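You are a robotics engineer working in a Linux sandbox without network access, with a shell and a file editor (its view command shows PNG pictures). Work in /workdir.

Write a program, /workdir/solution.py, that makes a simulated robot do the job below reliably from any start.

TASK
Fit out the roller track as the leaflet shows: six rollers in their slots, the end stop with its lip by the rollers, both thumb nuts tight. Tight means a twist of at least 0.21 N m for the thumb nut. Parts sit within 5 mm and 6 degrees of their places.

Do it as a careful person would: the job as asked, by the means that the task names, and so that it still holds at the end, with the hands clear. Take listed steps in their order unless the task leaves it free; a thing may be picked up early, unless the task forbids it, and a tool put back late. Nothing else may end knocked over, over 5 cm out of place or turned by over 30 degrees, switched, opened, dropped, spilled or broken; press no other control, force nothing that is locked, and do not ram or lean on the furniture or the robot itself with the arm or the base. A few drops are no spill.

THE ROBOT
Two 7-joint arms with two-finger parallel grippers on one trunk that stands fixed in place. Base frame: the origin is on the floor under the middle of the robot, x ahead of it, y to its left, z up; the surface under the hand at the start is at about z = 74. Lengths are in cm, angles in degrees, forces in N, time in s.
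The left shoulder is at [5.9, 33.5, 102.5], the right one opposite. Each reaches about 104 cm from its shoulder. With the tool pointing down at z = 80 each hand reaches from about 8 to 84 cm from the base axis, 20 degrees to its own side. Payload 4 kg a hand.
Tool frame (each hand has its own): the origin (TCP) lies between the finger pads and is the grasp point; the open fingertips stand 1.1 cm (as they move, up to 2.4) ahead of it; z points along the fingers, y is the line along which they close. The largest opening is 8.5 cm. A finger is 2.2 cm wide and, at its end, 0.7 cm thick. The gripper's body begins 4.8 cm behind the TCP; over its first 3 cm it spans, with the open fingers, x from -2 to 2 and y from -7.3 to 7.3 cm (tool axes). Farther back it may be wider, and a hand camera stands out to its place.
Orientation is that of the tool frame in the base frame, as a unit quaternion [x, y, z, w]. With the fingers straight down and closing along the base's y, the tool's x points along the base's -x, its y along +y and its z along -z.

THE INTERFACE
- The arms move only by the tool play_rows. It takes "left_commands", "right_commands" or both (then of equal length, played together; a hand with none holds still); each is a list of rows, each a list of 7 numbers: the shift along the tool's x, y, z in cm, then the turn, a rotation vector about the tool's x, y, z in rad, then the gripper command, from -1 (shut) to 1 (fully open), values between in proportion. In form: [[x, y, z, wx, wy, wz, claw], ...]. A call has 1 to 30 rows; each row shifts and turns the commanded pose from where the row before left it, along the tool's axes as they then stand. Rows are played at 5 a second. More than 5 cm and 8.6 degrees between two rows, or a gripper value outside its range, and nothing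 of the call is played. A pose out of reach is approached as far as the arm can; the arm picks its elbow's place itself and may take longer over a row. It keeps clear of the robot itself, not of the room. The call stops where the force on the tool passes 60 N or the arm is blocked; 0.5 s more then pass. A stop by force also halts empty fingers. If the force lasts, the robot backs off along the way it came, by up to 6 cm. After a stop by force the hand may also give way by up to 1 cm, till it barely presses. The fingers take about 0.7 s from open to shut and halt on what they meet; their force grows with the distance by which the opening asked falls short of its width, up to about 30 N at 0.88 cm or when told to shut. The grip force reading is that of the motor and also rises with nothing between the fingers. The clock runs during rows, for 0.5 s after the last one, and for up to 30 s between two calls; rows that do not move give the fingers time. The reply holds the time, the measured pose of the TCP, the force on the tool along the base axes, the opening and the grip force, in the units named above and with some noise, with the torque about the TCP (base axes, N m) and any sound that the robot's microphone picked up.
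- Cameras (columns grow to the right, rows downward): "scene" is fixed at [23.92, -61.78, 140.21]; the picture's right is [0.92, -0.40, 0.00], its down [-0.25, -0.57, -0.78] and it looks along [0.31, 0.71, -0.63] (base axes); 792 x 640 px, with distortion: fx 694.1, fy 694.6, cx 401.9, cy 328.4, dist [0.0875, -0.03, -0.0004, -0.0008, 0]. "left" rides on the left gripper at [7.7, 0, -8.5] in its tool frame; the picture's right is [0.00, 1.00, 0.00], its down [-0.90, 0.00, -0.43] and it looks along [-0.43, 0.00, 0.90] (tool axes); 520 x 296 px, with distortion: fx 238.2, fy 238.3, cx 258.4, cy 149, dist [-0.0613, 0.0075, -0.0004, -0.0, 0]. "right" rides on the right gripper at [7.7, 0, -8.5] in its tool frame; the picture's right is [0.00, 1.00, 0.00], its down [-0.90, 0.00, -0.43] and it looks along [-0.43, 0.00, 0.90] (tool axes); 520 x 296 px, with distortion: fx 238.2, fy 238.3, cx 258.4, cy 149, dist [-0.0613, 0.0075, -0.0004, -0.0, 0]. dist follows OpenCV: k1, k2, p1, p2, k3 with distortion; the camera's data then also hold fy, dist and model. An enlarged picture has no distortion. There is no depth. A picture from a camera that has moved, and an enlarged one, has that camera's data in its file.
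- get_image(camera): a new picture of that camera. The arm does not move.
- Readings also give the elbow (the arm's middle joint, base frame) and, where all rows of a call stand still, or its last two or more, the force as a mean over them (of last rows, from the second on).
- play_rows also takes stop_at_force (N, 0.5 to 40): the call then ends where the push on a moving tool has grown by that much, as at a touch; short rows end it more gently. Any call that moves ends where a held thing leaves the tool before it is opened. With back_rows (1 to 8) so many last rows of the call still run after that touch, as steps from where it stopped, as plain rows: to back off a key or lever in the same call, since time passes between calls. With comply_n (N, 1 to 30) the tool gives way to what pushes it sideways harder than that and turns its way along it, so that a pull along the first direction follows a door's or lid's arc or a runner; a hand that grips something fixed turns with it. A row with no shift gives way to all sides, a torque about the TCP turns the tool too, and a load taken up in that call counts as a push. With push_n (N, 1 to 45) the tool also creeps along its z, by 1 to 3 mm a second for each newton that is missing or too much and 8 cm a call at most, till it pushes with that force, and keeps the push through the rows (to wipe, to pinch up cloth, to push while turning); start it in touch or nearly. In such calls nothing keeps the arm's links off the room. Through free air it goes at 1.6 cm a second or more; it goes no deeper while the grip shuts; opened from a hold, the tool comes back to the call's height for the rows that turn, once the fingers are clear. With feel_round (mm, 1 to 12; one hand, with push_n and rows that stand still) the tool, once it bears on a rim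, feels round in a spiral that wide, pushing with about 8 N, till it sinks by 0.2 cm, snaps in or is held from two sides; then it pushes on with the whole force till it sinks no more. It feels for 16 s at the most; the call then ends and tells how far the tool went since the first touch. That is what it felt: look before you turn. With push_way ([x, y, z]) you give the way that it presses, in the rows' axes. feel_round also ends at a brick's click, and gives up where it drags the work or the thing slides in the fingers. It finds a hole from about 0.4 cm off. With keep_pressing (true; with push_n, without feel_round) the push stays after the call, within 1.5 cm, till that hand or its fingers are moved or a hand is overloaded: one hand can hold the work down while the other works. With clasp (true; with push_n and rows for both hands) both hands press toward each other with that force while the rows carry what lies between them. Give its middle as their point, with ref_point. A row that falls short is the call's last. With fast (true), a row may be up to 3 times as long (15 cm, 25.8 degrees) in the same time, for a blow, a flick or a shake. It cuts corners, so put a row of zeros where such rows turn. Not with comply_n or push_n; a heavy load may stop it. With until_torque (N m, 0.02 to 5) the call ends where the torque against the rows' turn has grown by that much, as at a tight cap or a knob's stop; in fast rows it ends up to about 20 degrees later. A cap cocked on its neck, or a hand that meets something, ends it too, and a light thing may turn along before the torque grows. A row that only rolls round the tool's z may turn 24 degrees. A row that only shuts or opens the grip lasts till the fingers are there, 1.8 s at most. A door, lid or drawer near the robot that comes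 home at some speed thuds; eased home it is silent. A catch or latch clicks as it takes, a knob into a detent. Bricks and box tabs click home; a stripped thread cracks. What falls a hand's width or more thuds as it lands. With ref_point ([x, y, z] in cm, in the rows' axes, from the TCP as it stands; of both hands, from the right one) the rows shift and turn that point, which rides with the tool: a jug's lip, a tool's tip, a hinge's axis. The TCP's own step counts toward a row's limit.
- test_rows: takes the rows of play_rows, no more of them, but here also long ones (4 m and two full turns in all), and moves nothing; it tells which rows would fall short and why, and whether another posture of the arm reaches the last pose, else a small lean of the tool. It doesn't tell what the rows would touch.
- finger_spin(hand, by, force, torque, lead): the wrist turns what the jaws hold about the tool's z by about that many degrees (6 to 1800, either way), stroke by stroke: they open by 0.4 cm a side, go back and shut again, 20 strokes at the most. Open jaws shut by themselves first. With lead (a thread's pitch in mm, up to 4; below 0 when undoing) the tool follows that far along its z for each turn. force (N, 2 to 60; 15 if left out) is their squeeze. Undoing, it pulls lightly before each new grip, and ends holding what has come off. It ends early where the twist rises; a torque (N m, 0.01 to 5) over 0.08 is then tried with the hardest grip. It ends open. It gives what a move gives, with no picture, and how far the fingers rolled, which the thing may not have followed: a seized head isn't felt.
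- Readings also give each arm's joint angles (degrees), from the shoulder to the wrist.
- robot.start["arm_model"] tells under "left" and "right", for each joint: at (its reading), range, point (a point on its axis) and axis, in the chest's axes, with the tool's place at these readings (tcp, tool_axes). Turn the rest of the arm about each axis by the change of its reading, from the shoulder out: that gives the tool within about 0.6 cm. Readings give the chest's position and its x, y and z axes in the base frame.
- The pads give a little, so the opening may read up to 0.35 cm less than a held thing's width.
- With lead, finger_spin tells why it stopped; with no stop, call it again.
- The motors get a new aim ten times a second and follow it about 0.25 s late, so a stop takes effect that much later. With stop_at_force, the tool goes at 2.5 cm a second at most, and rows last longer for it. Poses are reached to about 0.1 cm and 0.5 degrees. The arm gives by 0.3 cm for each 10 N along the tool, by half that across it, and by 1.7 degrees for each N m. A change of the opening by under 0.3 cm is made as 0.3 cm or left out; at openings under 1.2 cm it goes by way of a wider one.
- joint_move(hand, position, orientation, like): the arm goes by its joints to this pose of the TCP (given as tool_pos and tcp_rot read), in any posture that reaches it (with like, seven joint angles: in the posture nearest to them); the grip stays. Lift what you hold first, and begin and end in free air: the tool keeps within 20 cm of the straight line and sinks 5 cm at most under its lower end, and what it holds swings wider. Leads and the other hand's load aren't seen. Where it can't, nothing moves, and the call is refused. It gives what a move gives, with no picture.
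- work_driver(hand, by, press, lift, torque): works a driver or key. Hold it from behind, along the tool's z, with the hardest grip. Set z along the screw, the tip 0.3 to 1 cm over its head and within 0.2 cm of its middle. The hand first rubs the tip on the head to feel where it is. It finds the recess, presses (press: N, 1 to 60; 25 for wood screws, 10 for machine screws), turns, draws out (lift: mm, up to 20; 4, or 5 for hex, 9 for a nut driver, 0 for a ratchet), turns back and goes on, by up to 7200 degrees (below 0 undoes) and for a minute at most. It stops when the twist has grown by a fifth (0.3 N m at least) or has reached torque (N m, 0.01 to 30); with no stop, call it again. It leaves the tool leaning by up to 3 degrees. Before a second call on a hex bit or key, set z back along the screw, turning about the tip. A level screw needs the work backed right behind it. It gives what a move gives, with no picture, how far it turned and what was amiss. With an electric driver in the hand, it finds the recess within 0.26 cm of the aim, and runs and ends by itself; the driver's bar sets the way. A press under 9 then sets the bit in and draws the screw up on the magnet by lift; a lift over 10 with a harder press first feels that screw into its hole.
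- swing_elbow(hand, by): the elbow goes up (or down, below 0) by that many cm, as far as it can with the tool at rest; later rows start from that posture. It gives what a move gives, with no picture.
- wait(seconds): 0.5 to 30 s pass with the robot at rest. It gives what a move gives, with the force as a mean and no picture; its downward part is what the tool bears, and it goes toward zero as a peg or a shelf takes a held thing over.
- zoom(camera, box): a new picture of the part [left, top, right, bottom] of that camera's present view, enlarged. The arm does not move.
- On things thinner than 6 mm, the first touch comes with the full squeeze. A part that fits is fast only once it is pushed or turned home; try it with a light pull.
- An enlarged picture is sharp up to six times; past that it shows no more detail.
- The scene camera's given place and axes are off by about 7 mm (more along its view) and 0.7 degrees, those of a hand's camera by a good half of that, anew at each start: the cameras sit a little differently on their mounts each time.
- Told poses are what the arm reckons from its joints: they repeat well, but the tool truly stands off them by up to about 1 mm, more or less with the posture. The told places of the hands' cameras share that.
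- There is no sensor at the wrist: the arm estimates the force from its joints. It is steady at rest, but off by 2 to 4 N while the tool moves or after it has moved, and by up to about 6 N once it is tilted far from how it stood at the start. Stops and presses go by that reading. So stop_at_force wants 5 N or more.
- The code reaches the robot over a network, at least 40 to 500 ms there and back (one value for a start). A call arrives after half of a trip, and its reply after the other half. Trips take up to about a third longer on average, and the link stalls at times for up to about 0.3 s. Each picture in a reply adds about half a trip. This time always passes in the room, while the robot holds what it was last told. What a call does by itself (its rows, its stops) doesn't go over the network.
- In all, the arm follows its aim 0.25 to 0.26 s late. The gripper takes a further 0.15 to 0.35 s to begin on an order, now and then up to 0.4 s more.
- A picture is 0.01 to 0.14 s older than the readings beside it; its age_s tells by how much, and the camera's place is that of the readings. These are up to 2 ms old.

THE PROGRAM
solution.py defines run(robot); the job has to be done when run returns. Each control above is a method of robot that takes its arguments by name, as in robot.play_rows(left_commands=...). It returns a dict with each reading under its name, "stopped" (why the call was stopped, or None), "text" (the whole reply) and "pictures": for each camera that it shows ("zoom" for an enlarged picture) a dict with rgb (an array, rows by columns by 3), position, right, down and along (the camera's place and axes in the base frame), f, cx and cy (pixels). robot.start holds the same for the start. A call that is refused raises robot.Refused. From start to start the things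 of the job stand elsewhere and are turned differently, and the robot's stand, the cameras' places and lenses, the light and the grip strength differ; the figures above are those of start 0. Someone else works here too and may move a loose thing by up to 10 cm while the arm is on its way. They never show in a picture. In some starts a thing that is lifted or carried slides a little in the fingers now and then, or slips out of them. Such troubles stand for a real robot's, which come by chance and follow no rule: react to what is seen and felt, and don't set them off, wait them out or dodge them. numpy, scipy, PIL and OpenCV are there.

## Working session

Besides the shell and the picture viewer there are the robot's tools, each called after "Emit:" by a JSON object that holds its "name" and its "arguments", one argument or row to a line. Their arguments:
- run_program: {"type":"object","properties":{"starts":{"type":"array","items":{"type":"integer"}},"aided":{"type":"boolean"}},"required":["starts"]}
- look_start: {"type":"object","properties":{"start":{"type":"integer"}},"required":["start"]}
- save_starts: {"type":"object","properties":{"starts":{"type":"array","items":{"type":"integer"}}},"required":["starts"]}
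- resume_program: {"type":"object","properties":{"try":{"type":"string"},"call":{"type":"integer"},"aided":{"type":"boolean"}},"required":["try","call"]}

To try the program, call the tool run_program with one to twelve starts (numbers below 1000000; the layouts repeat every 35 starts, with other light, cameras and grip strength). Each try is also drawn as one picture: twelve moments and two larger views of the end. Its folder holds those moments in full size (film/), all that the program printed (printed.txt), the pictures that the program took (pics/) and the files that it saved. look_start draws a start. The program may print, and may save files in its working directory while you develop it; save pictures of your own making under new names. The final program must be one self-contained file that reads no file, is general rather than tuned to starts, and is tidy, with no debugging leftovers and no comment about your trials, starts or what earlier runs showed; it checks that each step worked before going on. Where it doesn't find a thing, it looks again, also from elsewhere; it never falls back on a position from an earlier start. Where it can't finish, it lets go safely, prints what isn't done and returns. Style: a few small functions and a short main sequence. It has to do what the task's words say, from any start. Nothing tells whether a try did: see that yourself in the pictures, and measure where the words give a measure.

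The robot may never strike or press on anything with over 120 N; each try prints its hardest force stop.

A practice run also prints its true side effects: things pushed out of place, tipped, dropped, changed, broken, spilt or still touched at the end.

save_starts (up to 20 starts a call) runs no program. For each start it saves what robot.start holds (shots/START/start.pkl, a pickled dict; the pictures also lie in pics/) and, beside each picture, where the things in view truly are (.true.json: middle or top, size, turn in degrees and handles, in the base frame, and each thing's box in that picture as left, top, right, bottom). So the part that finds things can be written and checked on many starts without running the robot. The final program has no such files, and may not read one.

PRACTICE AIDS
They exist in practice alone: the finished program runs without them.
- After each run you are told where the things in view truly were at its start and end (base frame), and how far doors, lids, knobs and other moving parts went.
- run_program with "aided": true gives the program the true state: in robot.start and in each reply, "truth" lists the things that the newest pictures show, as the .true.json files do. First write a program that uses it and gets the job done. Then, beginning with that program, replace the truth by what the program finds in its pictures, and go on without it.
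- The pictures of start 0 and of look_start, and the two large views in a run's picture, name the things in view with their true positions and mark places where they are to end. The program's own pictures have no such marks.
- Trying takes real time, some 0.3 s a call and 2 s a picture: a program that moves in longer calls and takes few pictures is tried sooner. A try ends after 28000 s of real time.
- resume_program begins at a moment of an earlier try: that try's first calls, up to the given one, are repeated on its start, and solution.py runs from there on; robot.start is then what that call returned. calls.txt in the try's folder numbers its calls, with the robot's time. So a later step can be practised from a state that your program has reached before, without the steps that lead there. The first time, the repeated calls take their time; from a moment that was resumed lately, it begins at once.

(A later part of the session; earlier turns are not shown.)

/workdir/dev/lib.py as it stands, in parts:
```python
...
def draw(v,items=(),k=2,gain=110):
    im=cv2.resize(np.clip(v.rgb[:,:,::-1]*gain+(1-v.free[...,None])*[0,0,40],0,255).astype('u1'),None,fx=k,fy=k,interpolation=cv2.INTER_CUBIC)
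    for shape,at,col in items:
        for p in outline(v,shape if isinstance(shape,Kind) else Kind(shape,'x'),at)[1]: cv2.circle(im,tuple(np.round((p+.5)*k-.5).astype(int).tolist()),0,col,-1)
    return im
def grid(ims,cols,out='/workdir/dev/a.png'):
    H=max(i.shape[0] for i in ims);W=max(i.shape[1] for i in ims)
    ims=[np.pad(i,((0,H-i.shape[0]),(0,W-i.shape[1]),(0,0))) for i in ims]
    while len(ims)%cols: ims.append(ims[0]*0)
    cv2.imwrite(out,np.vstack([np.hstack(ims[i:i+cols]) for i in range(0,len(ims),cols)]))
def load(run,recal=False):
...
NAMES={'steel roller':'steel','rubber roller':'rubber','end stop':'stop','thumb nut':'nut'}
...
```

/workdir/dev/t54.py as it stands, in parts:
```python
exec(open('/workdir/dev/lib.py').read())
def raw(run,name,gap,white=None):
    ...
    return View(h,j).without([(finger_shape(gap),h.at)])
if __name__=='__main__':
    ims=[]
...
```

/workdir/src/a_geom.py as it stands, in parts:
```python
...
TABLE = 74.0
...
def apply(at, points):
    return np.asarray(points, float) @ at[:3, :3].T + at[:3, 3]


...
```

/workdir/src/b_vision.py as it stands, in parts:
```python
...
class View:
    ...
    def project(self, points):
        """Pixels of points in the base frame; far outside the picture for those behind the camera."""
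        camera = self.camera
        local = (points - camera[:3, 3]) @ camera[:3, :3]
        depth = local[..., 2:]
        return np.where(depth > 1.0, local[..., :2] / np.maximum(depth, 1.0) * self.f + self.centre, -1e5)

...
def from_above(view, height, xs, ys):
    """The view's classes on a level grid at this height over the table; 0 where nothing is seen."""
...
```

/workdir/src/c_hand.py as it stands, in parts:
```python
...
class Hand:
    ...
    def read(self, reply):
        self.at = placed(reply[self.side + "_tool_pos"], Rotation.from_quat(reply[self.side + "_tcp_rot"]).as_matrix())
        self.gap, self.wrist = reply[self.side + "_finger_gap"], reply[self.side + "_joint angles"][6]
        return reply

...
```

Emit:
{"name": "run_program", "arguments": {
  "starts": [70,71,72,73,74,75,76,77,78,79],
  "aided": true
}}

```text
start 70: the program ran to its end; ended at 967 s after 392 calls; force stops 0; side effects: none; picture: runs/024_start70/film.png
truly, at the start (base frame, cm): steel roller middle [55.2, -23.2, 76.3], turned 94.0 degrees; steel roller middle [60.2, 45.5, 76.3], turned 69.0 degrees; steel roller middle [55.6, -29.4, 76.3], turned 94.0 degrees; rubber roller middle [58.0, 39.7, 76.3], turned 69.0 degrees; steel roller middle [55.8, 33.9, 76.3], turned 69.0 degrees; rubber roller middle [54.8, -17.0, 76.3], turned 94.0 degrees; end stop middle [75.1, 16.8, 76.5], turned 13.0 degrees; thumb nut middle [58.0, 11.9, 74.8], turned -157.0 degrees; thumb nut middle [72.0, -16.2, 74.8], turned -47.0 degrees; roller board middle [55.2, -23.2, 74.6], turned -86.0 degrees; tape hub middle [55.3, -40.6, 76.4], turned 90.0 degrees; roller board middle [58.0, 39.7, 74.6], turned -111.0 degrees
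truly, at the end (base frame, cm): steel roller middle [60.0, 13.0, 78.0], turned 90.0 degrees; steel roller middle [60.0, 18.0, 78.0], turned 90.0 degrees; steel roller middle [60.0, 3.0, 78.0], turned 90.0 degrees; rubber roller middle [60.0, 8.0, 78.0], turned 90.0 degrees; steel roller middle [60.1, 23.0, 78.0], turned 90.0 degrees; rubber roller middle [60.0, -2.0, 78.0], turned 90.0 degrees; end stop middle [75.2, 9.1, 74.3], turned -173.0 degrees; thumb nut middle [49.6, -7.2, 75.0], turned -26.0 degrees; thumb nut middle [102.5, -14.1, 75.5], turned 43.0 degrees; roller board middle [55.2, -23.2, 74.6], turned -86.0 degrees; address label middle [54.5, 62.5, 81.5], turned -90.0 degrees; roller board middle [58.0, 39.7, 74.6], turned -111.0 degrees; tape hub middle [55.3, -40.6, 76.4], turned 90.0 degrees; label feeder middle [58.6, 62.5, 77.7], turned -90.0 degrees; teal mailer right inner wall middle [37.3, 69.2, 74.1], turned to 0.0 degrees (shut 90.0, open 0.0); teal mailer right wall top middle [37.3, 72.4, 74.1], turned to 0.0 degrees (shut 90.0, open 0.0)
truly, parts that move: teal mailer right inner wall turns from 90 (shut) to 0 (open) degrees: 0 at the start, 0 to 0 on the way, 0 at the end; teal mailer right wall top turns from 90 (shut) to 0 (open) degrees: 0 at the start, 0 to 0 on the way, 0 at the end; teal mailer right outer wall turns from 90 (shut) to 0 (open) degrees: -0 at the start, -0 to -0 on the way, -0 at the end

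start 71: the program ran to its end; ended at 843 s after 356 calls; force stops 0; side effects: none; picture: runs/024_start71/film.png
truly, at the start (base frame, cm): steel roller middle [57.1, -22.8, 76.3], turned 107.0 degrees; steel roller middle [53.7, 43.4, 76.3], turned 91.0 degrees; steel roller middle [58.9, -28.8, 76.3], turned 107.0 degrees; rubber roller middle [53.8, 37.2, 76.3], turned 91.0 degrees; steel roller middle [53.9, 31.0, 76.3], turned 91.0 degrees; rubber roller middle [55.3, -16.9, 76.3], turned 107.0 degrees; end stop middle [76.0, 12.4, 76.5], turned -7.0 degrees; thumb nut middle [75.3, -2.8, 74.8], turned 50.0 degrees; thumb nut middle [76.1, -10.2, 74.8], turned 32.0 degrees; roller board middle [53.8, 37.2, 74.6], turned -89.0 degrees; roller board middle [57.1, -22.8, 74.6], turned -73.0 degrees; tape hub middle [55.3, -40.6, 76.4], turned 90.0 degrees
truly, at the end (base frame, cm): steel roller middle [60.1, 13.0, 78.0], turned 90.0 degrees; steel roller middle [60.0, 18.0, 78.0], turned 90.0 degrees; steel roller middle [59.9, 3.1, 78.0], turned 90.0 degrees; rubber roller middle [60.1, 8.0, 78.0], turned 90.0 degrees; steel roller middle [60.1, 23.0, 78.0], turned 90.0 degrees; rubber roller middle [60.0, -2.0, 78.0], turned 90.0 degrees; end stop middle [70.4, 3.4, 79.4], turned -14.0 degrees; thumb nut middle [65.9, -2.1, 80.3], turned -1.0 degrees; thumb nut middle [70.4, -2.5, 74.8], turned 54.0 degrees; roller track leaflet middle [91.7, 9.1, 87.3], turned -90.0 degrees; roller board middle [57.1, -22.8, 74.6], turned -73.0 degrees; roller board middle [53.8, 37.2, 74.6], turned -89.0 degrees; address label middle [54.5, 62.5, 81.5], turned -90.0 degrees; label feeder middle [58.6, 62.5, 77.7], turned -90.0 degrees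; teal mailer right inner wall middle [37.3, 69.2, 74.1], turned to 0.0 degrees (shut 90.0, open 0.0); teal mailer right wall top middle [37.3, 72.4, 74.1], turned to 0.0 degrees (shut 90.0, open 0.0)
truly, parts that move: teal mailer right inner wall turns from 90 (shut) to 0 (open) degrees: 0 at the start, 0 to 0 on the way, 0 at the end; teal mailer right wall top turns from 90 (shut) to 0 (open) degrees: 0 at the start, 0 to 0 on the way, 0 at the end

start 72: the program ran to its end; ended at 1028 s after 438 calls; force stops 0; side effects: none; picture: runs/024_start72/film.png
truly, at the start (base frame, cm): steel roller middle [68.4, -23.3, 76.3], turned 104.0 degrees; steel roller middle [56.2, 44.5, 76.3], turned 94.0 degrees; steel roller middle [69.9, -29.3, 76.3], turned 104.0 degrees; rubber roller middle [56.6, 38.3, 76.3], turned 94.0 degrees; steel roller middle [57.0, 32.1, 76.3], turned 94.0 degrees; rubber roller middle [66.9, -17.3, 76.3], turned 104.0 degrees; end stop middle [74.5, 26.4, 76.5], turned 12.0 degrees; thumb nut middle [76.9, 8.3, 74.8], turned -33.0 degrees; thumb nut middle [75.4, -7.3, 74.8], turned 69.0 degrees; tape hub middle [55.3, -40.6, 76.4], turned 90.0 degrees; roller board middle [68.4, -23.3, 74.6], turned -76.0 degrees; roller board middle [56.6, 38.3, 74.6], turned -86.0 degrees; hub board middle [60.0, -46.0, 74.6], turned -90.0 degrees; tape hub middle [64.7, -46.0, 76.4], turned 90.0 degrees; tape hub middle [55.3, -51.4, 76.4], turned 90.0 degrees; address label middle [54.5, 62.5, 81.5], turned -90.0 degrees
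truly, at the end (base frame, cm): steel roller middle [59.7, 13.0, 78.0], turned 90.0 degrees; steel roller middle [60.0, 18.0, 78.0], turned 90.0 degrees; steel roller middle [60.0, 3.0, 78.0], turned 90.0 degrees; rubber roller middle [60.0, 8.0, 78.0], turned 90.0 degrees; steel roller middle [59.9, 23.0, 78.0], turned 90.0 degrees; rubber roller middle [60.0, -2.0, 78.0], turned 90.0 degrees; end stop middle [71.3, 2.8, 79.0], turned -12.0 degrees; thumb nut middle [74.7, 26.1, 74.8], turned 22.0 degrees; thumb nut middle [78.3, -7.7, 74.8], turned -76.0 degrees; roller board middle [56.6, 38.3, 74.6], turned -86.0 degrees; roller track leaflet middle [92.1, 6.7, 87.3], turned -90.0 degrees; tape hub middle [55.3, -40.6, 76.4], turned 90.0 degrees; tape hub middle [55.3, -51.4, 76.4], turned 90.0 degrees; hub board middle [60.0, -46.0, 74.6], turned -90.0 degrees; tape hub middle [64.7, -46.0, 76.4], turned 90.0 degrees; triple tape dispenser middle [61.5, -67.0, 78.6], turned -90.0 degrees
truly, parts that move: teal mailer right inner wall turns from 90 (shut) to 0 (open) degrees: 0 at the start, 0 to 0 on the way, 0 at the end; teal mailer right wall top turns from 90 (shut) to 0 (open) degrees: 0 at the start, 0 to 0 on the way, 0 at the end; teal mailer right outer wall turns from 90 (shut) to 0 (open) degrees: -0 at the start, -0 to -0 on the way, -0 at the end; teal mailer right back ear turns from 90 (shut) to 0 (open) degrees: 0 at the start, 0 to 0 on the way, 0 at the end

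start 73: the program ran to its end; ended at 608 s after 296 calls; force stops 0; side effects: none; picture: runs/024_start73/film.png
truly, at the start (base frame, cm): steel roller middle [54.4, -24.1, 76.3], turned 98.0 degrees; steel roller middle [50.3, 43.3, 76.3], turned 111.0 degrees; steel roller middle [55.3, -30.2, 76.3], turned 98.0 degrees; rubber roller middle [52.6, 37.5, 76.3], turned 111.0 degrees; steel roller middle [54.8, 31.7, 76.3], turned 111.0 degrees; rubber roller middle [53.5, -17.9, 76.3], turned 98.0 degrees; end stop middle [75.7, 22.2, 76.5], turned 2.0 degrees; thumb nut middle [74.3, 5.2, 74.8], turned 77.0 degrees; thumb nut middle [76.2, -1.8, 74.8], turned -14.0 degrees; roller board middle [54.4, -24.1, 74.6], turned -82.0 degrees; roller board middle [52.6, 37.5, 74.6], turned -69.0 degrees; tape hub middle [55.3, -40.6, 76.4], turned 90.0 degrees
truly, at the end (base frame, cm): steel roller middle [60.0, 13.0, 78.0], turned 90.0 degrees; steel roller middle [60.0, 18.0, 78.0], turned 90.0 degrees; steel roller middle [60.0, 3.0, 78.0], turned 90.0 degrees; rubber roller middle [60.0, 8.0, 78.0], turned 90.0 degrees; steel roller middle [60.0, 23.1, 78.0], turned 90.0 degrees; rubber roller middle [60.1, -2.0, 78.0], turned 90.0 degrees; end stop middle [60.0, -8.9, 81.5], turned -90.0 degrees; thumb nut middle [67.6, -8.8, 80.9], turned 89.0 degrees; thumb nut middle [71.4, 1.4, 74.8], turned 129.0 degrees; roller track leaflet middle [92.1, 11.3, 87.3], turned -90.0 degrees; roller board middle [52.6, 37.5, 74.6], turned -69.0 degrees; address label middle [54.5, 62.5, 81.5], turned -90.0 degrees; roller board middle [54.4, -24.0, 74.6], turned -82.0 degrees; label feeder middle [58.6, 62.5, 77.7], turned -90.0 degrees
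truly, parts that move: teal mailer right inner wall turns from 90 (shut) to 0 (open) degrees: 0 at the start, 0 to 0 on the way, 0 at the end
stop: the part is not where it was

start 74: the program ran to its end; ended at 1277 s after 466 calls; force stops 0; side effects: track nut on the floor; picture: runs/024_start74/film.png
truly, at the start (base frame, cm): steel roller middle [59.6, -22.6, 76.3], turned 84.0 degrees; steel roller middle [49.5, 43.0, 76.3], turned 111.0 degrees; steel roller middle [58.9, -28.7, 76.3], turned 84.0 degrees; rubber roller middle [51.7, 37.2, 76.3], turned 111.0 degrees; steel roller middle [54.0, 31.4, 76.3], turned 111.0 degrees; rubber roller middle [60.3, -16.4, 76.3], turned 84.0 degrees; end stop middle [74.3, 20.2, 76.5], turned -172.0 degrees; thumb nut middle [75.4, -1.3, 74.8], turned -92.0 degrees; thumb nut middle [72.0, -10.0, 74.8], turned -74.0 degrees; roller board middle [59.6, -22.6, 74.6], turned -96.0 degrees; tape hub middle [55.3, -40.6, 76.4], turned 90.0 degrees; hub board middle [60.0, -46.0, 74.6], turned -90.0 degrees; tape hub middle [64.7, -46.0, 76.4], turned 90.0 degrees; tape hub middle [55.3, -51.4, 76.4], turned 90.0 degrees; roller board middle [51.7, 37.2, 74.6], turned -69.0 degrees
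truly, at the end (base frame, cm): steel roller middle [60.1, 13.0, 78.0], turned 90.0 degrees; steel roller middle [60.0, 18.0, 78.0], turned 90.0 degrees; steel roller middle [60.0, 3.0, 78.0], turned 90.0 degrees; rubber roller middle [60.0, 8.0, 78.0], turned 90.0 degrees; steel roller middle [60.0, 23.0, 78.0], turned 90.0 degrees; rubber roller middle [60.0, -2.0, 78.0], turned 90.0 degrees; end stop middle [77.7, 20.8, 76.0], turned -158.0 degrees; thumb nut middle [72.5, -14.1, 74.8], turned 147.0 degrees; roller board middle [59.6, -22.5, 74.6], turned -96.0 degrees; roller board middle [51.8, 37.2, 74.6], turned -69.0 degrees; roller track leaflet middle [90.3, 15.6, 87.3], turned -89.0 degrees; address label middle [54.5, 62.5, 81.5], turned -90.0 degrees; label feeder middle [58.6, 62.5, 77.7], turned -90.0 degrees
truly, parts that move: teal mailer right inner wall turns from 90 (shut) to 0 (open) degrees: 0 at the start, 0 to 0 on the way, 0 at the end

start 75: the program ran to its end; ended at 603 s after 304 calls; force stops 0; side effects: none; picture: runs/024_start75/film.png
truly, at the start (base frame, cm): steel roller middle [73.3, -25.9, 76.3], turned 86.0 degrees; steel roller middle [50.5, 42.4, 76.3], turned 121.0 degrees; steel roller middle [72.8, -32.1, 76.3], turned 86.0 degrees; rubber roller middle [53.7, 37.1, 76.3], turned 121.0 degrees; steel roller middle [56.9, 31.8, 76.3], turned 121.0 degrees; rubber roller middle [73.7, -19.7, 76.3], turned 86.0 degrees; end stop middle [79.9, 19.7, 76.5], turned 5.0 degrees; thumb nut middle [66.5, 14.7, 74.8], turned -40.0 degrees; thumb nut middle [63.2, -1.2, 74.8], turned 110.0 degrees; roller board middle [53.7, 37.1, 74.6], turned -59.0 degrees; tape hub middle [60.3, -51.4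, 76.4], turned 90.0 degrees
truly, at the end (base frame, cm): steel roller middle [65.1, 13.0, 78.0], turned 90.0 degrees; steel roller middle [65.0, 23.0, 78.0], turned 90.0 degrees; steel roller middle [65.1, 3.0, 78.0], turned 90.0 degrees; rubber roller middle [65.0, 8.0, 78.0], turned 90.0 degrees; steel roller middle [65.1, 18.0, 78.0], turned 90.0 degrees; rubber roller middle [65.0, -1.9, 78.0], turned 90.0 degrees; end stop middle [65.0, -8.8, 81.5], turned -90.0 degrees; thumb nut middle [53.8, -10.4, 74.8], turned -84.0 degrees; thumb nut middle [50.4, -11.2, 74.8], turned 73.0 degrees; roller track leaflet middle [96.0, 6.2, 87.3], turned -93.0 degrees; roller board middle [53.7, 37.1, 74.6], turned -59.0 degrees; roller board middle [73.3, -25.8, 74.6], turned -94.0 degrees; address label middle [59.5, 62.5, 81.5], turned -90.0 degrees; teal mailer right inner wall middle [42.3, 69.2, 74.1], turned to 0.0 degrees (shut 90.0, open 0.0); label feeder middle [63.6, 62.5, 77.7], turned -90.0 degrees; teal mailer right wall top middle [42.3, 72.4, 74.1], turned to 0.0 degrees (shut 90.0, open 0.0)
truly, parts that move: teal mailer right inner wall turns from 90 (shut) to 0 (open) degrees: 0 at the start, 0 to 0 on the way, 0 at the end; teal mailer right wall top turns from 90 (shut) to 0 (open) degrees: 0 at the start, 0 to 0 on the way, 0 at the end; teal mailer right outer wall turns from 90 (shut) to 0 (open) degrees: -0 at the start, -0 to -0 on the way, -0 at the end; teal mailer right back ear turns from 90 (shut) to 0 (open) degrees: 0 at the start, 0 to 0 on the way, 0 at the end

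start 76: the program ran to its end; ended at 495 s after 246 calls; force stops 0; side effects: none; picture: runs/024_start76/film.png
truly, at the start (base frame, cm): steel roller middle [53.0, -13.6, 76.3], turned 94.0 degrees; steel roller middle [59.8, 55.1, 76.3], turned 76.0 degrees; steel roller middle [53.4, -19.8, 76.3], turned 94.0 degrees; rubber roller middle [58.3, 49.1, 76.3], turned 76.0 degrees; steel roller middle [56.8, 43.1, 76.3], turned 76.0 degrees; rubber roller middle [52.5, -7.4, 76.3], turned 94.0 degrees; end stop middle [73.8, 41.2, 76.5], turned 10.0 degrees; thumb nut middle [75.8, 14.1, 74.8], turned 171.0 degrees; thumb nut middle [70.7, -3.9, 74.8], turned -164.0 degrees; roller board middle [53.0, -13.6, 74.6], turned -86.0 degrees; tape hub middle [55.3, -30.6, 76.4], turned 90.0 degrees; roller board middle [58.3, 49.1, 74.6], turned -104.0 degrees; hub board middle [60.0, -36.0, 74.6], turned -90.0 degrees; tape hub middle [55.3, -41.4, 76.4], turned 90.0 degrees
truly, at the end (base frame, cm): steel roller middle [60.1, 23.0, 78.0], turned 90.0 degrees; steel roller middle [60.0, 28.0, 78.0], turned 90.0 degrees; steel roller middle [60.0, 13.0, 78.0], turned 90.0 degrees; rubber roller middle [60.1, 18.0, 78.0], turned 90.0 degrees; steel roller middle [60.0, 33.0, 78.0], turned 90.0 degrees; rubber roller middle [60.0, 8.0, 78.0], turned 90.0 degrees; end stop middle [60.0, 1.1, 81.5], turned -90.0 degrees; thumb nut middle [78.9, 13.1, 74.8], turned -65.0 degrees; thumb nut middle [65.7, -21.3, 74.8], turned 134.0 degrees; roller track leaflet middle [91.0, 19.1, 87.3], turned -92.0 degrees; tape hub middle [55.3, -41.4, 76.4], turned 90.0 degrees; tape hub middle [55.3, -30.6, 76.4], turned 90.0 degrees; hub board middle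 [60.0, -36.0, 74.6], turned -90.0 degrees; triple tape dispenser middle [61.5, -57.0, 78.6], turned -90.0 degrees; tape hub middle [64.7, -36.0, 76.4], turned 90.0 degrees; roller board middle [52.9, -13.5, 74.6], turned -86.0 degrees
truly, parts that move: teal mailer right back ear turns from 90 (shut) to 0 (open) degrees: 0 at the start, 0 to 0 on the way, 0 at the end

start 77: the program ran to its end; ended at 964 s after 382 calls; force stops 0; side effects: none; picture: runs/024_start77/film.png
truly, at the start (base frame, cm): steel roller middle [49.2, -34.4, 76.3], turned 99.0 degrees; steel roller middle [64.6, 36.5, 76.3], turned 106.0 degrees; steel roller middle [50.1, -40.5, 76.3], turned 99.0 degrees; rubber roller middle [66.2, 30.5, 76.3], turned 106.0 degrees; steel roller middle [67.9, 24.5, 76.3], turned 106.0 degrees; rubber roller middle [48.3, -28.3, 76.3], turned 99.0 degrees; end stop middle [75.0, 7.8, 76.5], turned 9.0 degrees; thumb nut middle [71.7, -11.7, 74.8], turned 145.0 degrees; thumb nut middle [72.0, -19.1, 74.8], turned -172.0 degrees; roller board middle [66.2, 30.5, 74.6], turned -74.0 degrees; roller board middle [49.2, -34.4, 74.6], turned -81.0 degrees; tape hub middle [55.3, -50.6, 76.4], turned 90.0 degrees; hub board middle [60.0, -56.0, 74.6], turned -90.0 degrees; tape hub middle [64.7, -56.0, 76.4], turned 90.0 degrees; tape hub middle [55.3, -61.4, 76.4], turned 90.0 degrees; address label middle [54.5, 52.5, 81.5], turned -90.0 degrees
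truly, at the end (base frame, cm): steel roller middle [60.2, 3.0, 78.0], turned 90.0 degrees; steel roller middle [60.0, 8.0, 78.0], turned 90.0 degrees; steel roller middle [60.0, -7.0, 78.0], turned 90.0 degrees; rubber roller middle [60.0, -12.0, 78.0], turned 90.0 degrees; steel roller middle [60.0, 13.0, 78.0], turned 90.0 degrees; rubber roller middle [60.0, -2.0, 78.0], turned 90.0 degrees; end stop middle [71.5, -8.3, 79.9], turned -54.0 degrees; thumb nut middle [71.7, -11.7, 74.8], turned 145.0 degrees; thumb nut middle [80.7, -31.2, 74.8], turned 148.0 degrees; address label middle [54.5, 52.5, 81.5], turned -90.0 degrees; roller track leaflet middle [92.1, -8.1, 87.3], turned -90.0 degrees; teal mailer right inner wall middle [37.3, 59.2, 74.1], turned to 0.0 degrees (shut 90.0, open 0.0); label feeder middle [58.6, 52.5, 77.7], turned -90.0 degrees; teal mailer right wall top middle [37.3, 62.4, 74.1], turned to 0.0 degrees (shut 90.0, open 0.0); roller board middle [49.2, -34.3, 74.6], turned -81.0 degrees; teal mailer right outer wall middle [37.3, 65.7, 74.1], turned to -0.0 degrees (shut 90.0, open 0.0)
truly, parts that move: teal mailer right inner wall turns from 90 (shut) to 0 (open) degrees: 0 at the start, 0 to 0 on the way, 0 at the end; teal mailer right wall top turns from 90 (shut) to 0 (open) degrees: 0 at the start, 0 to 0 on the way, 0 at the end; teal mailer right outer wall turns from 90 (shut) to 0 (open) degrees: -0 at the start, -0 to -0 on the way, -0 at the end; teal mailer right back ear turns from 90 (shut) to 0 (open) degrees: 0 at the start, 0 to 0 on the way, 0 at the end; teal mailer right lid wing turns from 90 (shut) to 0 (open) degrees: 0 at the start, 0 to 0 on the way, 0 at the end

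start 78: the program ran to its end; ended at 511 s after 246 calls; force stops 0; side effects: none; picture: runs/024_start78/film.png
truly, at the start (base frame, cm): steel roller middle [50.3, -20.9, 76.3], turned 100.0 degrees; steel roller middle [54.0, 42.5, 76.3], turned 92.0 degrees; steel roller middle [51.4, -27.0, 76.3], turned 100.0 degrees; rubber roller middle [54.2, 36.3, 76.3], turned 92.0 degrees; steel roller middle [54.4, 30.1, 76.3], turned 92.0 degrees; rubber roller middle [49.3, -14.8, 76.3], turned 100.0 degrees; end stop middle [74.3, 19.6, 76.5], turned -3.0 degrees; thumb nut middle [75.7, -2.9, 74.8], turned -55.0 degrees; thumb nut middle [70.3, 0.1, 74.8], turned 5.0 degrees; roller board middle [50.3, -20.9, 74.6], turned -80.0 degrees; tape hub middle [55.3, -40.6, 76.4], turned 90.0 degrees; roller board middle [54.2, 36.3, 74.6], turned -88.0 degrees; hub board middle [60.0, -46.0, 74.6], turned -90.0 degrees; tape hub middle [64.7, -46.0, 76.4], turned 90.0 degrees; tape hub middle [55.3, -51.4, 76.4], turned 90.0 degrees
truly, at the end (base frame, cm): steel roller middle [60.0, 13.0, 78.0], turned 90.0 degrees; steel roller middle [60.0, 18.0, 78.0], turned 90.0 degrees; steel roller middle [60.1, 3.0, 78.0], turned 90.0 degrees; rubber roller middle [60.0, 8.0, 78.0], turned 90.0 degrees; steel roller middle [60.1, 23.0, 78.0], turned 90.0 degrees; rubber roller middle [60.0, -2.0, 78.0], turned 90.0 degrees; end stop middle [60.1, -8.9, 81.5], turned -90.0 degrees; thumb nut middle [77.9, -3.6, 74.8], turned -118.0 degrees; thumb nut middle [61.7, -19.0, 75.5], turned -163.0 degrees; roller track leaflet middle [89.8, 2.2, 87.3], turned -89.0 degrees; roller board middle [50.3, -20.9, 74.6], turned -80.0 degrees; roller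 board middle [54.2, 36.4, 74.6], turned -88.0 degrees; address label middle [54.6, 62.5, 81.5], turned -90.0 degrees; label feeder middle [58.6, 62.5, 77.7], turned -90.0 degrees; tape hub middle [55.3, -40.6, 76.4], turned 90.0 degrees; tape hub middle [64.7, -46.0, 76.4], turned 90.0 degrees
truly, parts that move: teal mailer right inner wall turns from 90 (shut) to 0 (open) degrees: 0 at the start, 0 to 0 on the way, 0 at the end

start 79: the program ran to its end; ended at 943 s after 372 calls; force stops 0; side effects: none; picture: runs/024_start79/film.png
truly, at the start (base frame, cm): steel roller middle [50.8, -22.5, 76.3], turned 107.0 degrees; steel roller middle [46.7, 44.0, 76.3], turned 120.0 degrees; steel roller middle [52.6, -28.5, 76.3], turned 107.0 degrees; rubber roller middle [49.8, 38.6, 76.3], turned 120.0 degrees; steel roller middle [52.9, 33.2, 76.3], turned 120.0 degrees; rubber roller middle [48.9, -16.6, 76.3], turned 107.0 degrees; end stop middle [74.8, 22.9, 76.5], turned -15.0 degrees; thumb nut middle [62.4, 0.8, 74.8], turned 27.0 degrees; thumb nut middle [76.5, -4.9, 74.8], turned -80.0 degrees; roller board middle [50.8, -22.5, 74.6], turned -73.0 degrees; tape hub middle [55.3, -40.6, 76.4], turned 90.0 degrees; hub board middle [60.0, -46.0, 74.6], turned -90.0 degrees; tape hub middle [64.7, -46.0, 76.4], turned 90.0 degrees; tape hub middle [55.3, -51.4, 76.4], turned 90.0 degrees; roller board middle [49.8, 38.6, 74.6], turned -60.0 degrees
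truly, at the end (base frame, cm): steel roller middle [60.0, 13.0, 78.0], turned 90.0 degrees; steel roller middle [60.1, 18.0, 78.0], turned 90.0 degrees; steel roller middle [60.0, 3.0, 78.0], turned 90.0 degrees; rubber roller middle [60.0, 8.0, 78.0], turned 90.0 degrees; steel roller middle [60.1, 23.1, 78.0], turned 90.0 degrees; rubber roller middle [60.0, -1.9, 78.0], turned 90.0 degrees; end stop middle [59.4, -4.8, 81.3], turned -93.0 degrees; thumb nut middle [61.8, -9.3, 79.8], turned 0.0 degrees; thumb nut middle [77.8, -4.2, 75.5], turned -98.0 degrees; roller board middle [49.8, 38.6, 74.6], turned -60.0 degrees; roller track leaflet middle [91.4, 8.0, 87.3], turned -90.0 degrees; roller board middle [50.8, -22.6, 74.6], turned -73.0 degrees; address label middle [54.5, 62.5, 81.5], turned -90.0 degrees; label feeder middle [58.6, 62.5, 77.7], turned -90.0 degrees
truly, parts that move: teal mailer right inner wall turns from 90 (shut) to 0 (open) degrees: 0 at the start, 0 to 0 on the way, 0 at the end
```

```bash
cd /workdir; for s in 70 71 72 73 74 75 76 77 78 79; do echo "== $s"; grep -E "DROP|LANDED|Traceback" runs/024_start$s/log.txt | sed -E "s/ +/ /g; s/\[ /[/g; s/ \]/]/g" | cut -c1-150 | paste - - | cut -c1-230; done
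```

```text
== 70
[177] DROP stop row 6 of 20 hand [6.76 14.4 14.57]	[202] LANDED stop [15.2 18. 0.3] yaw -173.0 tilt 128;
[219] DROP nut row 12 of 18 hand [7.6 0.14 14.37]	[244] LANDED nut [-0.6 -0.8 5.8] yaw 152.0 tilt 0; [12. -7.3 0.8] yaw -47.0 tilt 0;
[253] DROP nut row 3 of 12 hand [9.77 -3.69 14.5]	[278] LANDED nut [-0.6 -0.8 5.8] yaw 152.0 tilt 0; [11.9 8. 0.8] yaw -63.0 tilt 0;
[287] DROP nut row 10 of 14 hand [7.39 -0.17 14.44]	[312] LANDED nut [-0.6 -0.8 5.8] yaw 152.0 tilt 0; [42.5 -5.2 1.5] yaw 43.0 tilt 90;
[327] DROP nut row 2 of 8 hand [-7.53 -0.01 14.46]	[352] LANDED nut [-0.7 -0.8 5.8] yaw 153.0 tilt 0; [42.5 -5.2 1.5] yaw 43.0 tilt 90;
[361] DROP nut row 4 of 8 hand [-7.55 0.03 14.44]	[386] LANDED nut [-10.4 1.6 1.] yaw -26.0 tilt 172; [42.5 -5.2 1.5] yaw 43.0 tilt 90;
== 71
[159] DROP stop row 4 of 18 hand [7.86 14.33 14.47]	[184] LANDED stop [13.3 16.9 2.5] yaw -3.0 tilt 0;
[194] DROP stop row 7 of 19 hand [4.5 8.25 14.45]	[219] LANDED stop [11.5 10.9 5.5] yaw -25.0 tilt 19;
[236] DROP nut row 12 of 29 hand [9.97 -0.5 14.47]	[261] LANDED nut [15. 6.7 0.8] yaw 48.0 tilt 0; [10.4 6.3 0.8] yaw 54.0 tilt 0;
[292] LANDED nut [15. 6.7 0.8] yaw 48.0 tilt 0; [10.4 6.3 0.8] yaw 54.0 tilt 0;	[301] DROP nut row 12 of 16 hand [7.41 -0.12 14.61]
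[326] LANDED nut [5.9 6.7 6.3] yaw -1.0 tilt 176; [10.4 6.3 0.8] yaw 54.0 tilt 0;	[356] LANDED nut [5.9 6.7 6.3] yaw -1.0 tilt 176; [10.4 6.3 0.8] yaw 54.0 tilt 0;
== 72
[175] LANDED stop [15.8 40.3 2.5] yaw 16.0 tilt 0;	[186] DROP stop row 5 of 21 hand [8.03 26.32 14.55]
[211] LANDED stop [13.1 34.1 2.5] yaw 4.0 tilt 0;	[221] DROP stop row 8 of 19 hand [3.77 12.56 14.57]
[246] LANDED stop [14.3 17.8 2.5] yaw -11.0 tilt 0;	[256] DROP stop row 4 of 17 hand [7.2 11.82 14.43]
[281] LANDED stop [14.7 13.7 2.5] yaw 11.0 tilt 0;	[290] DROP stop row 2 of 21 hand [9.91 11.23 14.49]
[315] LANDED stop [14.2 13. 2.5] yaw 12.0 tilt 0;	[324] DROP stop row 6 of 21 hand [6.37 7.56 14.56]
[349] LANDED stop [11.2 11.4 5.] yaw -11.0 tilt 16;	[366] DROP nut row 7 of 30 hand [11.21 0.48 14.5]
[391] LANDED nut [18.5 16.5 0.8] yaw -21.0 tilt 0; [18.3 1.1 0.8] yaw -76.0 tilt 180;	[407] DROP nut row 5 of 20 hand [11.17 9.93 14.5]
[431] LANDED nut [14.7 34.9 0.8] yaw 22.0 tilt 180; [18.3 1.1 0.8] yaw -76.0 tilt 180;	
== 73
[208] DROP nut row 10 of 14 hand [7.4 0.17 14.52]	[232] LANDED nut [7.6 -0. 6.9] yaw 89.0 tilt 0; [16.2 7. 0.8] yaw -14.0 tilt 0;
[241] DROP nut row 2 of 16 hand [12. 7.09 14.41]	[266] LANDED nut [7.6 -0. 6.9] yaw 89.0 tilt 0; [11.4 10.2 0.8] yaw 129.0 tilt 180;
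[296] LANDED nut [7.6 -0. 6.9] yaw 89.0 tilt 0; [11.4 10.2 0.8] yaw 129.0 tilt 180;	
== 74
[150] DROP stop row 2 of 18 hand [10.15 24.24 14.56]	[174] LANDED stop [17.6 29.6 2.] yaw -158.0 tilt 90;
[191] DROP nut row 2 of 27 hand [11.83 -1.13 14.49]	[216] LANDED nut [15.3 7.5 0.8] yaw -92.0 tilt 0; [7.4 -9.8 1.6] yaw -74.0 tilt 0;
[225] DROP nut row 4 of 10 hand [7.63 0.04 14.51]	[250] LANDED nut [15.3 7.5 0.8] yaw -92.0 tilt 0; [11.9 1.8 0.8] yaw -102.0 tilt 0;
[259] DROP nut row 6 of 13 hand [7.62 0.04 14.51]	[284] LANDED nut [15.3 7.5 0.8] yaw -92.0 tilt 0; [12.4 -5.3 0.8] yaw 147.0 tilt 180;
[299] DROP nut row 10 of 17 hand [-7.84 -0.07 14.65]	[324] LANDED nut [4. -0.9 5.8] yaw -94.0 tilt 0; [12.4 -5.3 0.8] yaw 147.0 tilt 180;
[333] DROP nut row 5 of 9 hand [-7.54 0.09 14.55]	[358] LANDED nut [-37.6 55.6 -73.2] yaw -100.0 tilt 0; [12.4 -5.3 0.8] yaw 147.0 tilt 180;
[385] LANDED nut [-37.6 55.6 -73.2] yaw -100.0 tilt 0; [12.4 -5.3 0.8] yaw 147.0 tilt 180;	[412] LANDED nut [-37.6 55.6 -73.2] yaw -100.0 tilt 0; [12.4 -5.3 0.8] yaw 147.0 tilt 180;
[439] LANDED nut [-37.6 55.6 -73.2] yaw -100.0 tilt 0; [12.4 -5.3 0.8] yaw 147.0 tilt 180;	[466] LANDED nut [-37.6 55.6 -73.2] yaw -100.0 tilt 0; [12.4 -5.3 0.8] yaw 147.0 tilt 180;
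== 75
[230] LANDED nut [-14.5 2.9 0.8] yaw -71.0 tilt 0; [-21.5 -4.7 0.8] yaw 16.0 tilt 0;	[239] DROP nut row 7 of 16 hand [0.12 -1.2 14.56]
[264] LANDED nut [-14.5 2.9 0.8] yaw -71.0 tilt 0; [-14.6 -2.4 0.8] yaw 73.0 tilt 180;	[279] DROP nut row 7 of 13 hand [-7.63 -0.01 14.49]
[304] LANDED nut [-11.2 -1.6 0.8] yaw -84.0 tilt 0; [-14.6 -2.4 0.8] yaw 73.0 tilt 180;	
== 76
[174] DROP nut row 12 of 16 hand [7.28 -0.08 14.47]	[199] LANDED nut [15.8 12.9 0.8] yaw 171.0 tilt 0; [5.7 -22.5 0.8] yaw 134.0 tilt 180;
[215] DROP nut row 9 of 30 hand [10.11 8.23 14.49]	[239] LANDED nut [18.9 11.9 0.8] yaw -65.0 tilt 180; [5.7 -22.5 0.8] yaw 134.0 tilt 180;
== 77
[151] DROP stop row 6 of 23 hand [7.61 16.85 14.53]	[176] LANDED stop [12.8 19.3 2.5] yaw -3.0 tilt 0;
[185] DROP stop row 3 of 20 hand [7.68 14.87 14.48]	[210] LANDED stop [11.9 18.9 2.7] yaw -4.0 tilt 3;
[219] DROP stop row 9 of 25 hand [4.46 10.14 14.04]	[244] LANDED stop [11.5 10.5 5.9] yaw -54.0 tilt 23;
[259] DROP nut row 2 of 10 hand [9.75 -0.08 14.45]	[284] LANDED nut [11.7 7.1 0.8] yaw 145.0 tilt 0; [11.9 -0.3 0.8] yaw -161.0 tilt 0;
[293] DROP nut row 5 of 10 hand [7.71 0.01 14.53]	[318] LANDED nut [11.7 7.1 0.8] yaw 145.0 tilt 0; [20.7 -5.3 0.8] yaw -41.0 tilt 0;
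[327] DROP nut row 8 of 12 hand [7.37 -0.01 14.44]	[352] LANDED nut [11.7 7.1 0.8] yaw 145.0 tilt 0; [20.7 -12.4 0.8] yaw 148.0 tilt 180;
[382] LANDED nut [11.7 7.1 0.8] yaw 145.0 tilt 0; [20.7 -12.4 0.8] yaw 148.0 tilt 180;	
== 78
[175] DROP nut row 9 of 14 hand [7.52 -0.09 14.48]	[200] LANDED nut [15.7 5.9 0.8] yaw -55.0 tilt 0; [1.7 -10.2 1.5] yaw -163.0 tilt 90;
[215] DROP nut row 7 of 30 hand [11.05 3.82 14.59]	[240] LANDED nut [17.9 5.2 0.8] yaw -118.0 tilt 180; [1.7 -10.2 1.5] yaw -163.0 tilt 90;
== 79
[176] DROP stop row 13 of 17 hand [-0.08 1.78 14.43]	[200] LANDED stop [-0.6 4. 7.3] yaw -93.0 tilt 84;
[215] DROP nut row 2 of 16 hand [-12.05 0.08 14.49]	[240] LANDED nut [-14.5 0.1 0.8] yaw 23.0 tilt 0; [16.5 3.9 0.8] yaw -80.0 tilt 0;
[249] DROP nut row 3 of 16 hand [-11.9 -0.68 14.49]	[274] LANDED nut [-14.2 0.1 0.8] yaw 15.0 tilt 0; [16.5 3.9 0.8] yaw -80.0 tilt 0;
[283] DROP nut row 10 of 16 hand [7.6 -0.13 14.43]	[308] LANDED nut [1.8 -0.5 5.8] yaw 0.0 tilt 0; [16.5 3.9 0.8] yaw -80.0 tilt 0;
[317] DROP nut row 11 of 30 hand [10.77 1.68 14.45]	[342] LANDED nut [1.8 -0.5 5.8] yaw 0.0 tilt 0; [17.8 4.6 1.5] yaw -98.0 tilt 90;
[372] LANDED nut [1.8 -0.5 5.8] yaw 0.0 tilt 0; [17.8 4.6 1.5] yaw -98.0 tilt 90;	
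```

```bash
cd /workdir
cat > dev/t56.py <<'E'
exec(open('/workdir/dev/lib.py').read())
ims=[]
for run,n in (('70',202),('71',219),('74',174),('79',200),('78',200),('79',342),('70',386),('71',326)):
    V=load('024_start'+run); ks=[k for k in V if k>n][:3]
    for k in ks:
        v=V[k]; c=v.project(np.array([v.tool[:3,3]*[1,1,0]+[0,0,75.5]]))[0]
        w=130 if len(ims)<12 else 40
        im=draw(v,[],1,150); im=cv2.getRectSubPix(im,(2*w,2*w),tuple(map(float,c))); im=cv2.resize(im,(230,230),interpolation=cv2.INTER_CUBIC)
        cv2.putText(im,f'{run} {k}',(3,14),0,.5,(0,255,255),1); ims.append(im)
grid(ims,6)
E
python3 dev/t56.py
```

```text
(no output)
```

View /workdir/dev/a.png

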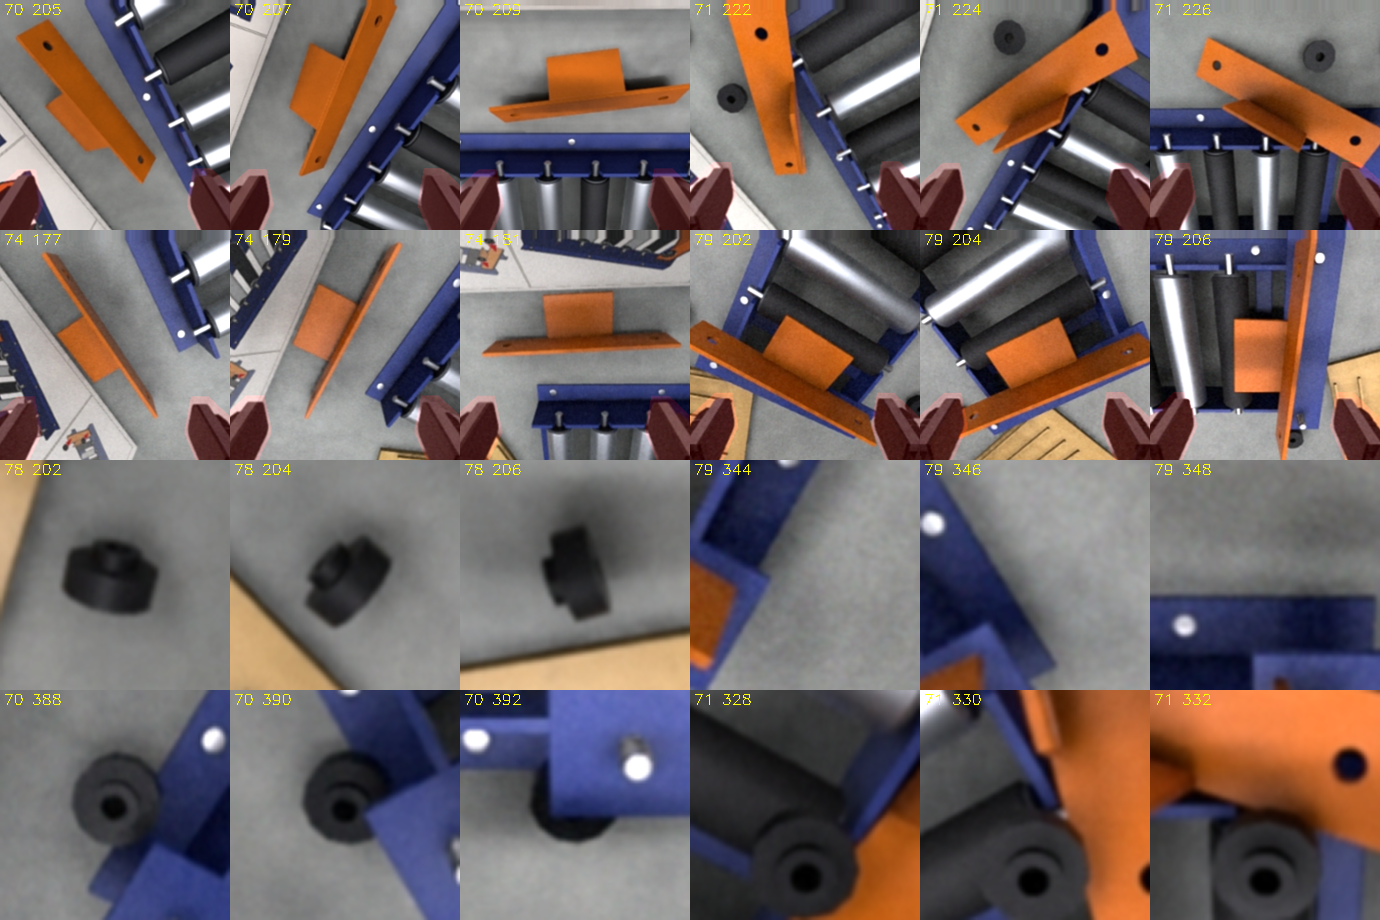

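```bash
cd /workdir; cat > dev/t57.py <<'E'
exec(open('/workdir/dev/lib.py').read())
import re
def cases(runs):
    for run in runs:
        V=load(run); 
        for line in open(glob.glob(f'/workdir/runs/{run}*/log.txt')[0]):
            if 'LANDED' in line:
                n=int(line[1:line.index(']')]); name=line.split()[2]
                ks=[k for k in V if k<=n][-10:]; views=[V[k] for k in ks]
                ts={}
                for v in views:
                    for t in v.truth or []:
                        if NAMES.get(t['name'])==name: ts[tuple(np.round(t['centre']))]=t
                yield run,n,name,views,list(ts.values()),V

def spots(views, colour, middle, span, cell=0.5):
    """Points in space that most views show in this colour, and less so what lies round them; the best first."""
    xs, ys = (np.arange(m - s, m + s, cell) for m, s in zip(middle, span))
    heights, votes = np.arange(0.8, 8), []
    for height in heights:
        maps = [from_above(view, height, xs, ys) for view in views]
        vote = sum(one[colour] for one in maps) / (sum(one["free"] for one in maps) + 0.5)
        votes.append(cv2.GaussianBlur(vote, (0, 0), 1) - cv2.GaussianBlur(vote, (0, 0), 5))
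    best = np.max(votes, axis=0)
    for _ in range(6):
        row, column = np.unravel_index(best.argmax(), best.shape)
        yield np.array([xs[column], ys[row], TABLE + heights[np.argmax(votes, axis=0)[row, column]]]), best.max()
        cv2.circle(best, (int(column), int(row)), int(3 / cell), 0, -1)
if __name__=='__main__':
  for run,n,name,views,ts,V in cases(['024_start%s'%s for s in sys.argv[1:]]):
    T=views[0].hand.track
    sp=list(spots(views,'orange' if name=='stop' else 'dark',apply(T,[-4,16,0])[:2],(29,56)))
    out=[]
    for t in ts:
        d=[norm(p-t['centre']) for p,_ in sp]; k=int(np.argmin(d)); out.append(f"{apply(inv(T),t['centre']).round(0)} t{t['tilt']} rank {k} d {d[k]:.1f} v {sp[k][1]:.2f}")
    print(run[-2:],n,name,*out,'| v',np.array([v for _,v in sp]))
E
python3 dev/t57.py 70 71 74 77 78 79 | sed -E "s/ +/ /g; s/([ [-])0\./\1./g"
```

```text
70 202 stop [15. 18. .] t128 rank 5 d 6.3 v .43 | v [.64 .56 .56 .54 .45 .43]
70 244 nut [-1. -1. 6.] t0 rank 1 d .8 v .69 [12. -7. 1.] t0 rank 0 d .2 v .69 | v [.69 .69 .51 .48 .47 .46]
70 278 nut [-1. -1. 6.] t0 rank 0 d 1.0 v .69 [12. 8. 1.] t0 rank 1 d 1.0 v .68 | v [.69 .68 .52 .5 .48 .47]
70 312 nut [-1. -1. 6.] t0 rank 0 d 1.0 v .69 [43. -5. 2.] t90 rank 0 d 43.6 v .69 | v [.69 .53 .5 .47 .47 .46]
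70 352 nut [-1. -1. 6.] t0 rank 0 d 1.0 v .69 [43. -5. 2.] t90 rank 0 d 43.6 v .69 | v [.69 .5 .49 .48 .47 .47]
70 386 nut [-10. 2. 1.] t172 rank 5 d .9 v .46 [43. -5. 2.] t90 rank 1 d 52.3 v .49 | v [.52 .49 .47 .46 .46 .46]
71 184 stop [13. 17. 2.] t0 rank 4 d 4.7 v .49 | v [.64 .55 .54 .53 .49 .48]
71 219 stop [11. 11. 6.] t19 rank 4 d 3.2 v .49 | v [.65 .56 .55 .55 .49 .44]
71 261 nut [15. 7. 1.] t0 rank 0 d 2.1 v .61 [10. 6. 1.] t0 rank 0 d 4.7 v .61 | v [.61 .56 .54 .51 .48 .48]
71 292 nut [15. 7. 1.] t0 rank 0 d 1.0 v .66 [10. 6. 1.] t0 rank 0 d 4.8 v .66 | v [.66 .55 .55 .51 .48 .48]
71 326 nut [6. 7. 6.] t176 rank 5 d .5 v .48 [10. 6. 1.] t0 rank 5 d 7.4 v .48 | v [.56 .56 .52 .48 .48 .48]
71 356 nut [6. 7. 6.] t176 rank 5 d .5 v .47 [10. 6. 1.] t0 rank 5 d 7.4 v .47 | v [.55 .54 .49 .48 .48 .47]
74 174 stop [18. 30. 2.] t90 rank 5 d 2.4 v .44 | v [.61 .51 .5 .45 .45 .44]
74 216 nut [15. 7. 1.] t0 rank 0 d .2 v .69 [ 7. -10. 2.] t0 rank 1 d .3 v .68 | v [.69 .68 .51 .49 .48 .47]
74 250 nut [15. 7. 1.] t0 rank 0 d .2 v .69 [12. 2. 1.] t0 rank 1 d 1.0 v .68 | v [.69 .68 .52 .5 .46 .45]
74 284 nut [15. 7. 1.] t0 rank 0 d .2 v .71 [12. -5. 1.] t180 rank 1 d 1.1 v .65 | v [.71 .65 .51 .49 .47 .46]
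74 324 nut [ 4. -1. 6.] t0 rank 0 d 1.1 v .69 [12. -5. 1.] t180 rank 1 d .2 v .63 | v [.69 .63 .52 .48 .45 .45]
74 358 nut [-38. 56. -73.] t0 rank 5 d 79.6 v .46 [12. -5. 1.] t180 rank 0 d .2 v .65 | v [.65 .51 .47 .46 .46 .46]
74 385 nut [-38. 56. -73.] t0 rank 2 d 88.3 v .47 [12. -5. 1.] t180 rank 0 d 1.1 v .66 | v [.66 .51 .47 .46 .46 .45]
74 412 nut [-38. 56. -73.] t0 rank 2 d 88.3 v .49 [12. -5. 1.] t180 rank 0 d .2 v .64 | v [.64 .53 .49 .49 .47 .46]
74 439 nut [-38. 56. -73.] t0 rank 2 d 87.4 v .47 [12. -5. 1.] t180 rank 0 d 1.1 v .65 | v [.65 .51 .47 .47 .47 .45]
74 466 nut [-38. 56. -73.] t0 rank 5 d 79.6 v .47 [12. -5. 1.] t180 rank 0 d .2 v .64 | v [.64 .52 .48 .47 .47 .47]
77 176 stop [13. 19. 2.] t0 rank 5 d 5.2 v .48 | v [.56 .54 .54 .5 .5 .48]
77 210 stop [12. 19. 3.] t3 rank 5 d 1.7 v .48 | v [.56 .56 .55 .5 .5 .48]
77 244 stop [11. 11. 6.] t23 rank 4 d 3.4 v .48 | v [.58 .55 .55 .51 .48 .46]
77 284 nut [12. 7. 1.] t0 rank 0 d 6.6 v .55 [12. -. 1.] t0 rank 0 d .8 v .55 | v [.55 .54 .54 .52 .5 .48]
77 318 nut [12. 7. 1.] t0 rank 0 d 15.0 v .68 [21. -5. 1.] t0 rank 0 d .3 v .68 | v [.68 .54 .53 .52 .5 .5 ]
77 352 nut [12. 7. 1.] t0 rank 4 d 19.5 v .50 [ 21. -12. 1.] t180 rank 0 d .2 v .69 | v [.69 .53 .53 .51 .5 .49]
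77 382 nut [12. 7. 1.] t0 rank 4 d 19.5 v .50 [ 21. -12. 1.] t180 rank 0 d 1.3 v .70 | v [.7 .54 .53 .51 .5 .48]
78 200 nut [16. 6. 1.] t0 rank 1 d 1.0 v .71 [ 2. -10. 2.] t90 rank 0 d .4 v .71 | v [.71 .71 .53 .53 .5 .48]
78 240 nut [18. 5. 1.] t180 rank 1 d .3 v .70 [ 2. -10. 2.] t90 rank 0 d .4 v .71 | v [.71 .7 .54 .53 .49 .48]
79 200 stop [-1. 4. 7.] t84 rank 3 d 3.4 v .47 | v [.63 .58 .49 .47 .46 .42]
79 240 nut [-14. . 1.] t0 rank 1 d .1 v .67 [17. 4. 1.] t0 rank 0 d .4 v .71 | v [.71 .67 .53 .53 .5 .49]
79 274 nut [-14. . 1.] t0 rank 1 d .2 v .66 [17. 4. 1.] t0 rank 0 d .4 v .70 | v [.7 .66 .54 .53 .49 .49]
79 308 nut [ 2. -1. 6.] t0 rank 2 d 1.1 v .53 [17. 4. 1.] t0 rank 0 d 1.1 v .71 | v [.71 .54 .53 .53 .5 .49]
79 342 nut [ 2. -1. 6.] t0 rank 3 d 1.1 v .51 [18. 5. 2.] t90 rank 0 d .4 v .70 | v [.7 .53 .51 .51 .49 .49]
79 372 nut [ 2. -1. 6.] t0 rank 2 d 1.1 v .52 [18. 5. 2.] t90 rank 0 d .4 v .70 | v [.7 .55 .52 .51 .49 .49]
```

```bash
cd /workdir; cat > dev/t58.py <<'E'
__name__='x'
exec(open('/workdir/dev/t57.py').read())
ims=[]
for run,n,name,views,ts,V in cases(['024_start%s'%s for s in sys.argv[1:]]):
    if name!='stop' or ts[0]['tilt']<10: continue
    T=views[0].hand.track
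    sp=list(spots(views,'orange',apply(T,[-4,16,0])[:2],(29,56)))
    print(run,n,*[apply(inv(T),p).round(0) for p,_ in sp])
    for v in (views[0],views[1],views[2],views[5]):
        ims.append(cv2.resize(np.vstack([draw(v,[],1,130),np.repeat((v.classes['orange']*255).astype('u1')[...,None],3,2)]),None,fx=.6,fy=.6))
grid(ims[:12],4)
E
python3 dev/t58.py 70 74 79
```

```text
024_start70 202 [24. 19.  7.] [12. 26.  3.] [25.  3.  5.] [15. 10.  3.] [12. 23.  4.] [14. 13.  4.]
024_start74 174 [25. 22.  6.] [15. 37.  4.] [24.  5.  5.] [19. 27.  1.] [16. 21.  3.] [19. 31.  1.]
024_start79 200 [25. 15.  7.] [25. -2.  5.] [8. 1. 6.] [2. 6. 6.] [-3.  6.  6.] [-8.  2.  8.]
```

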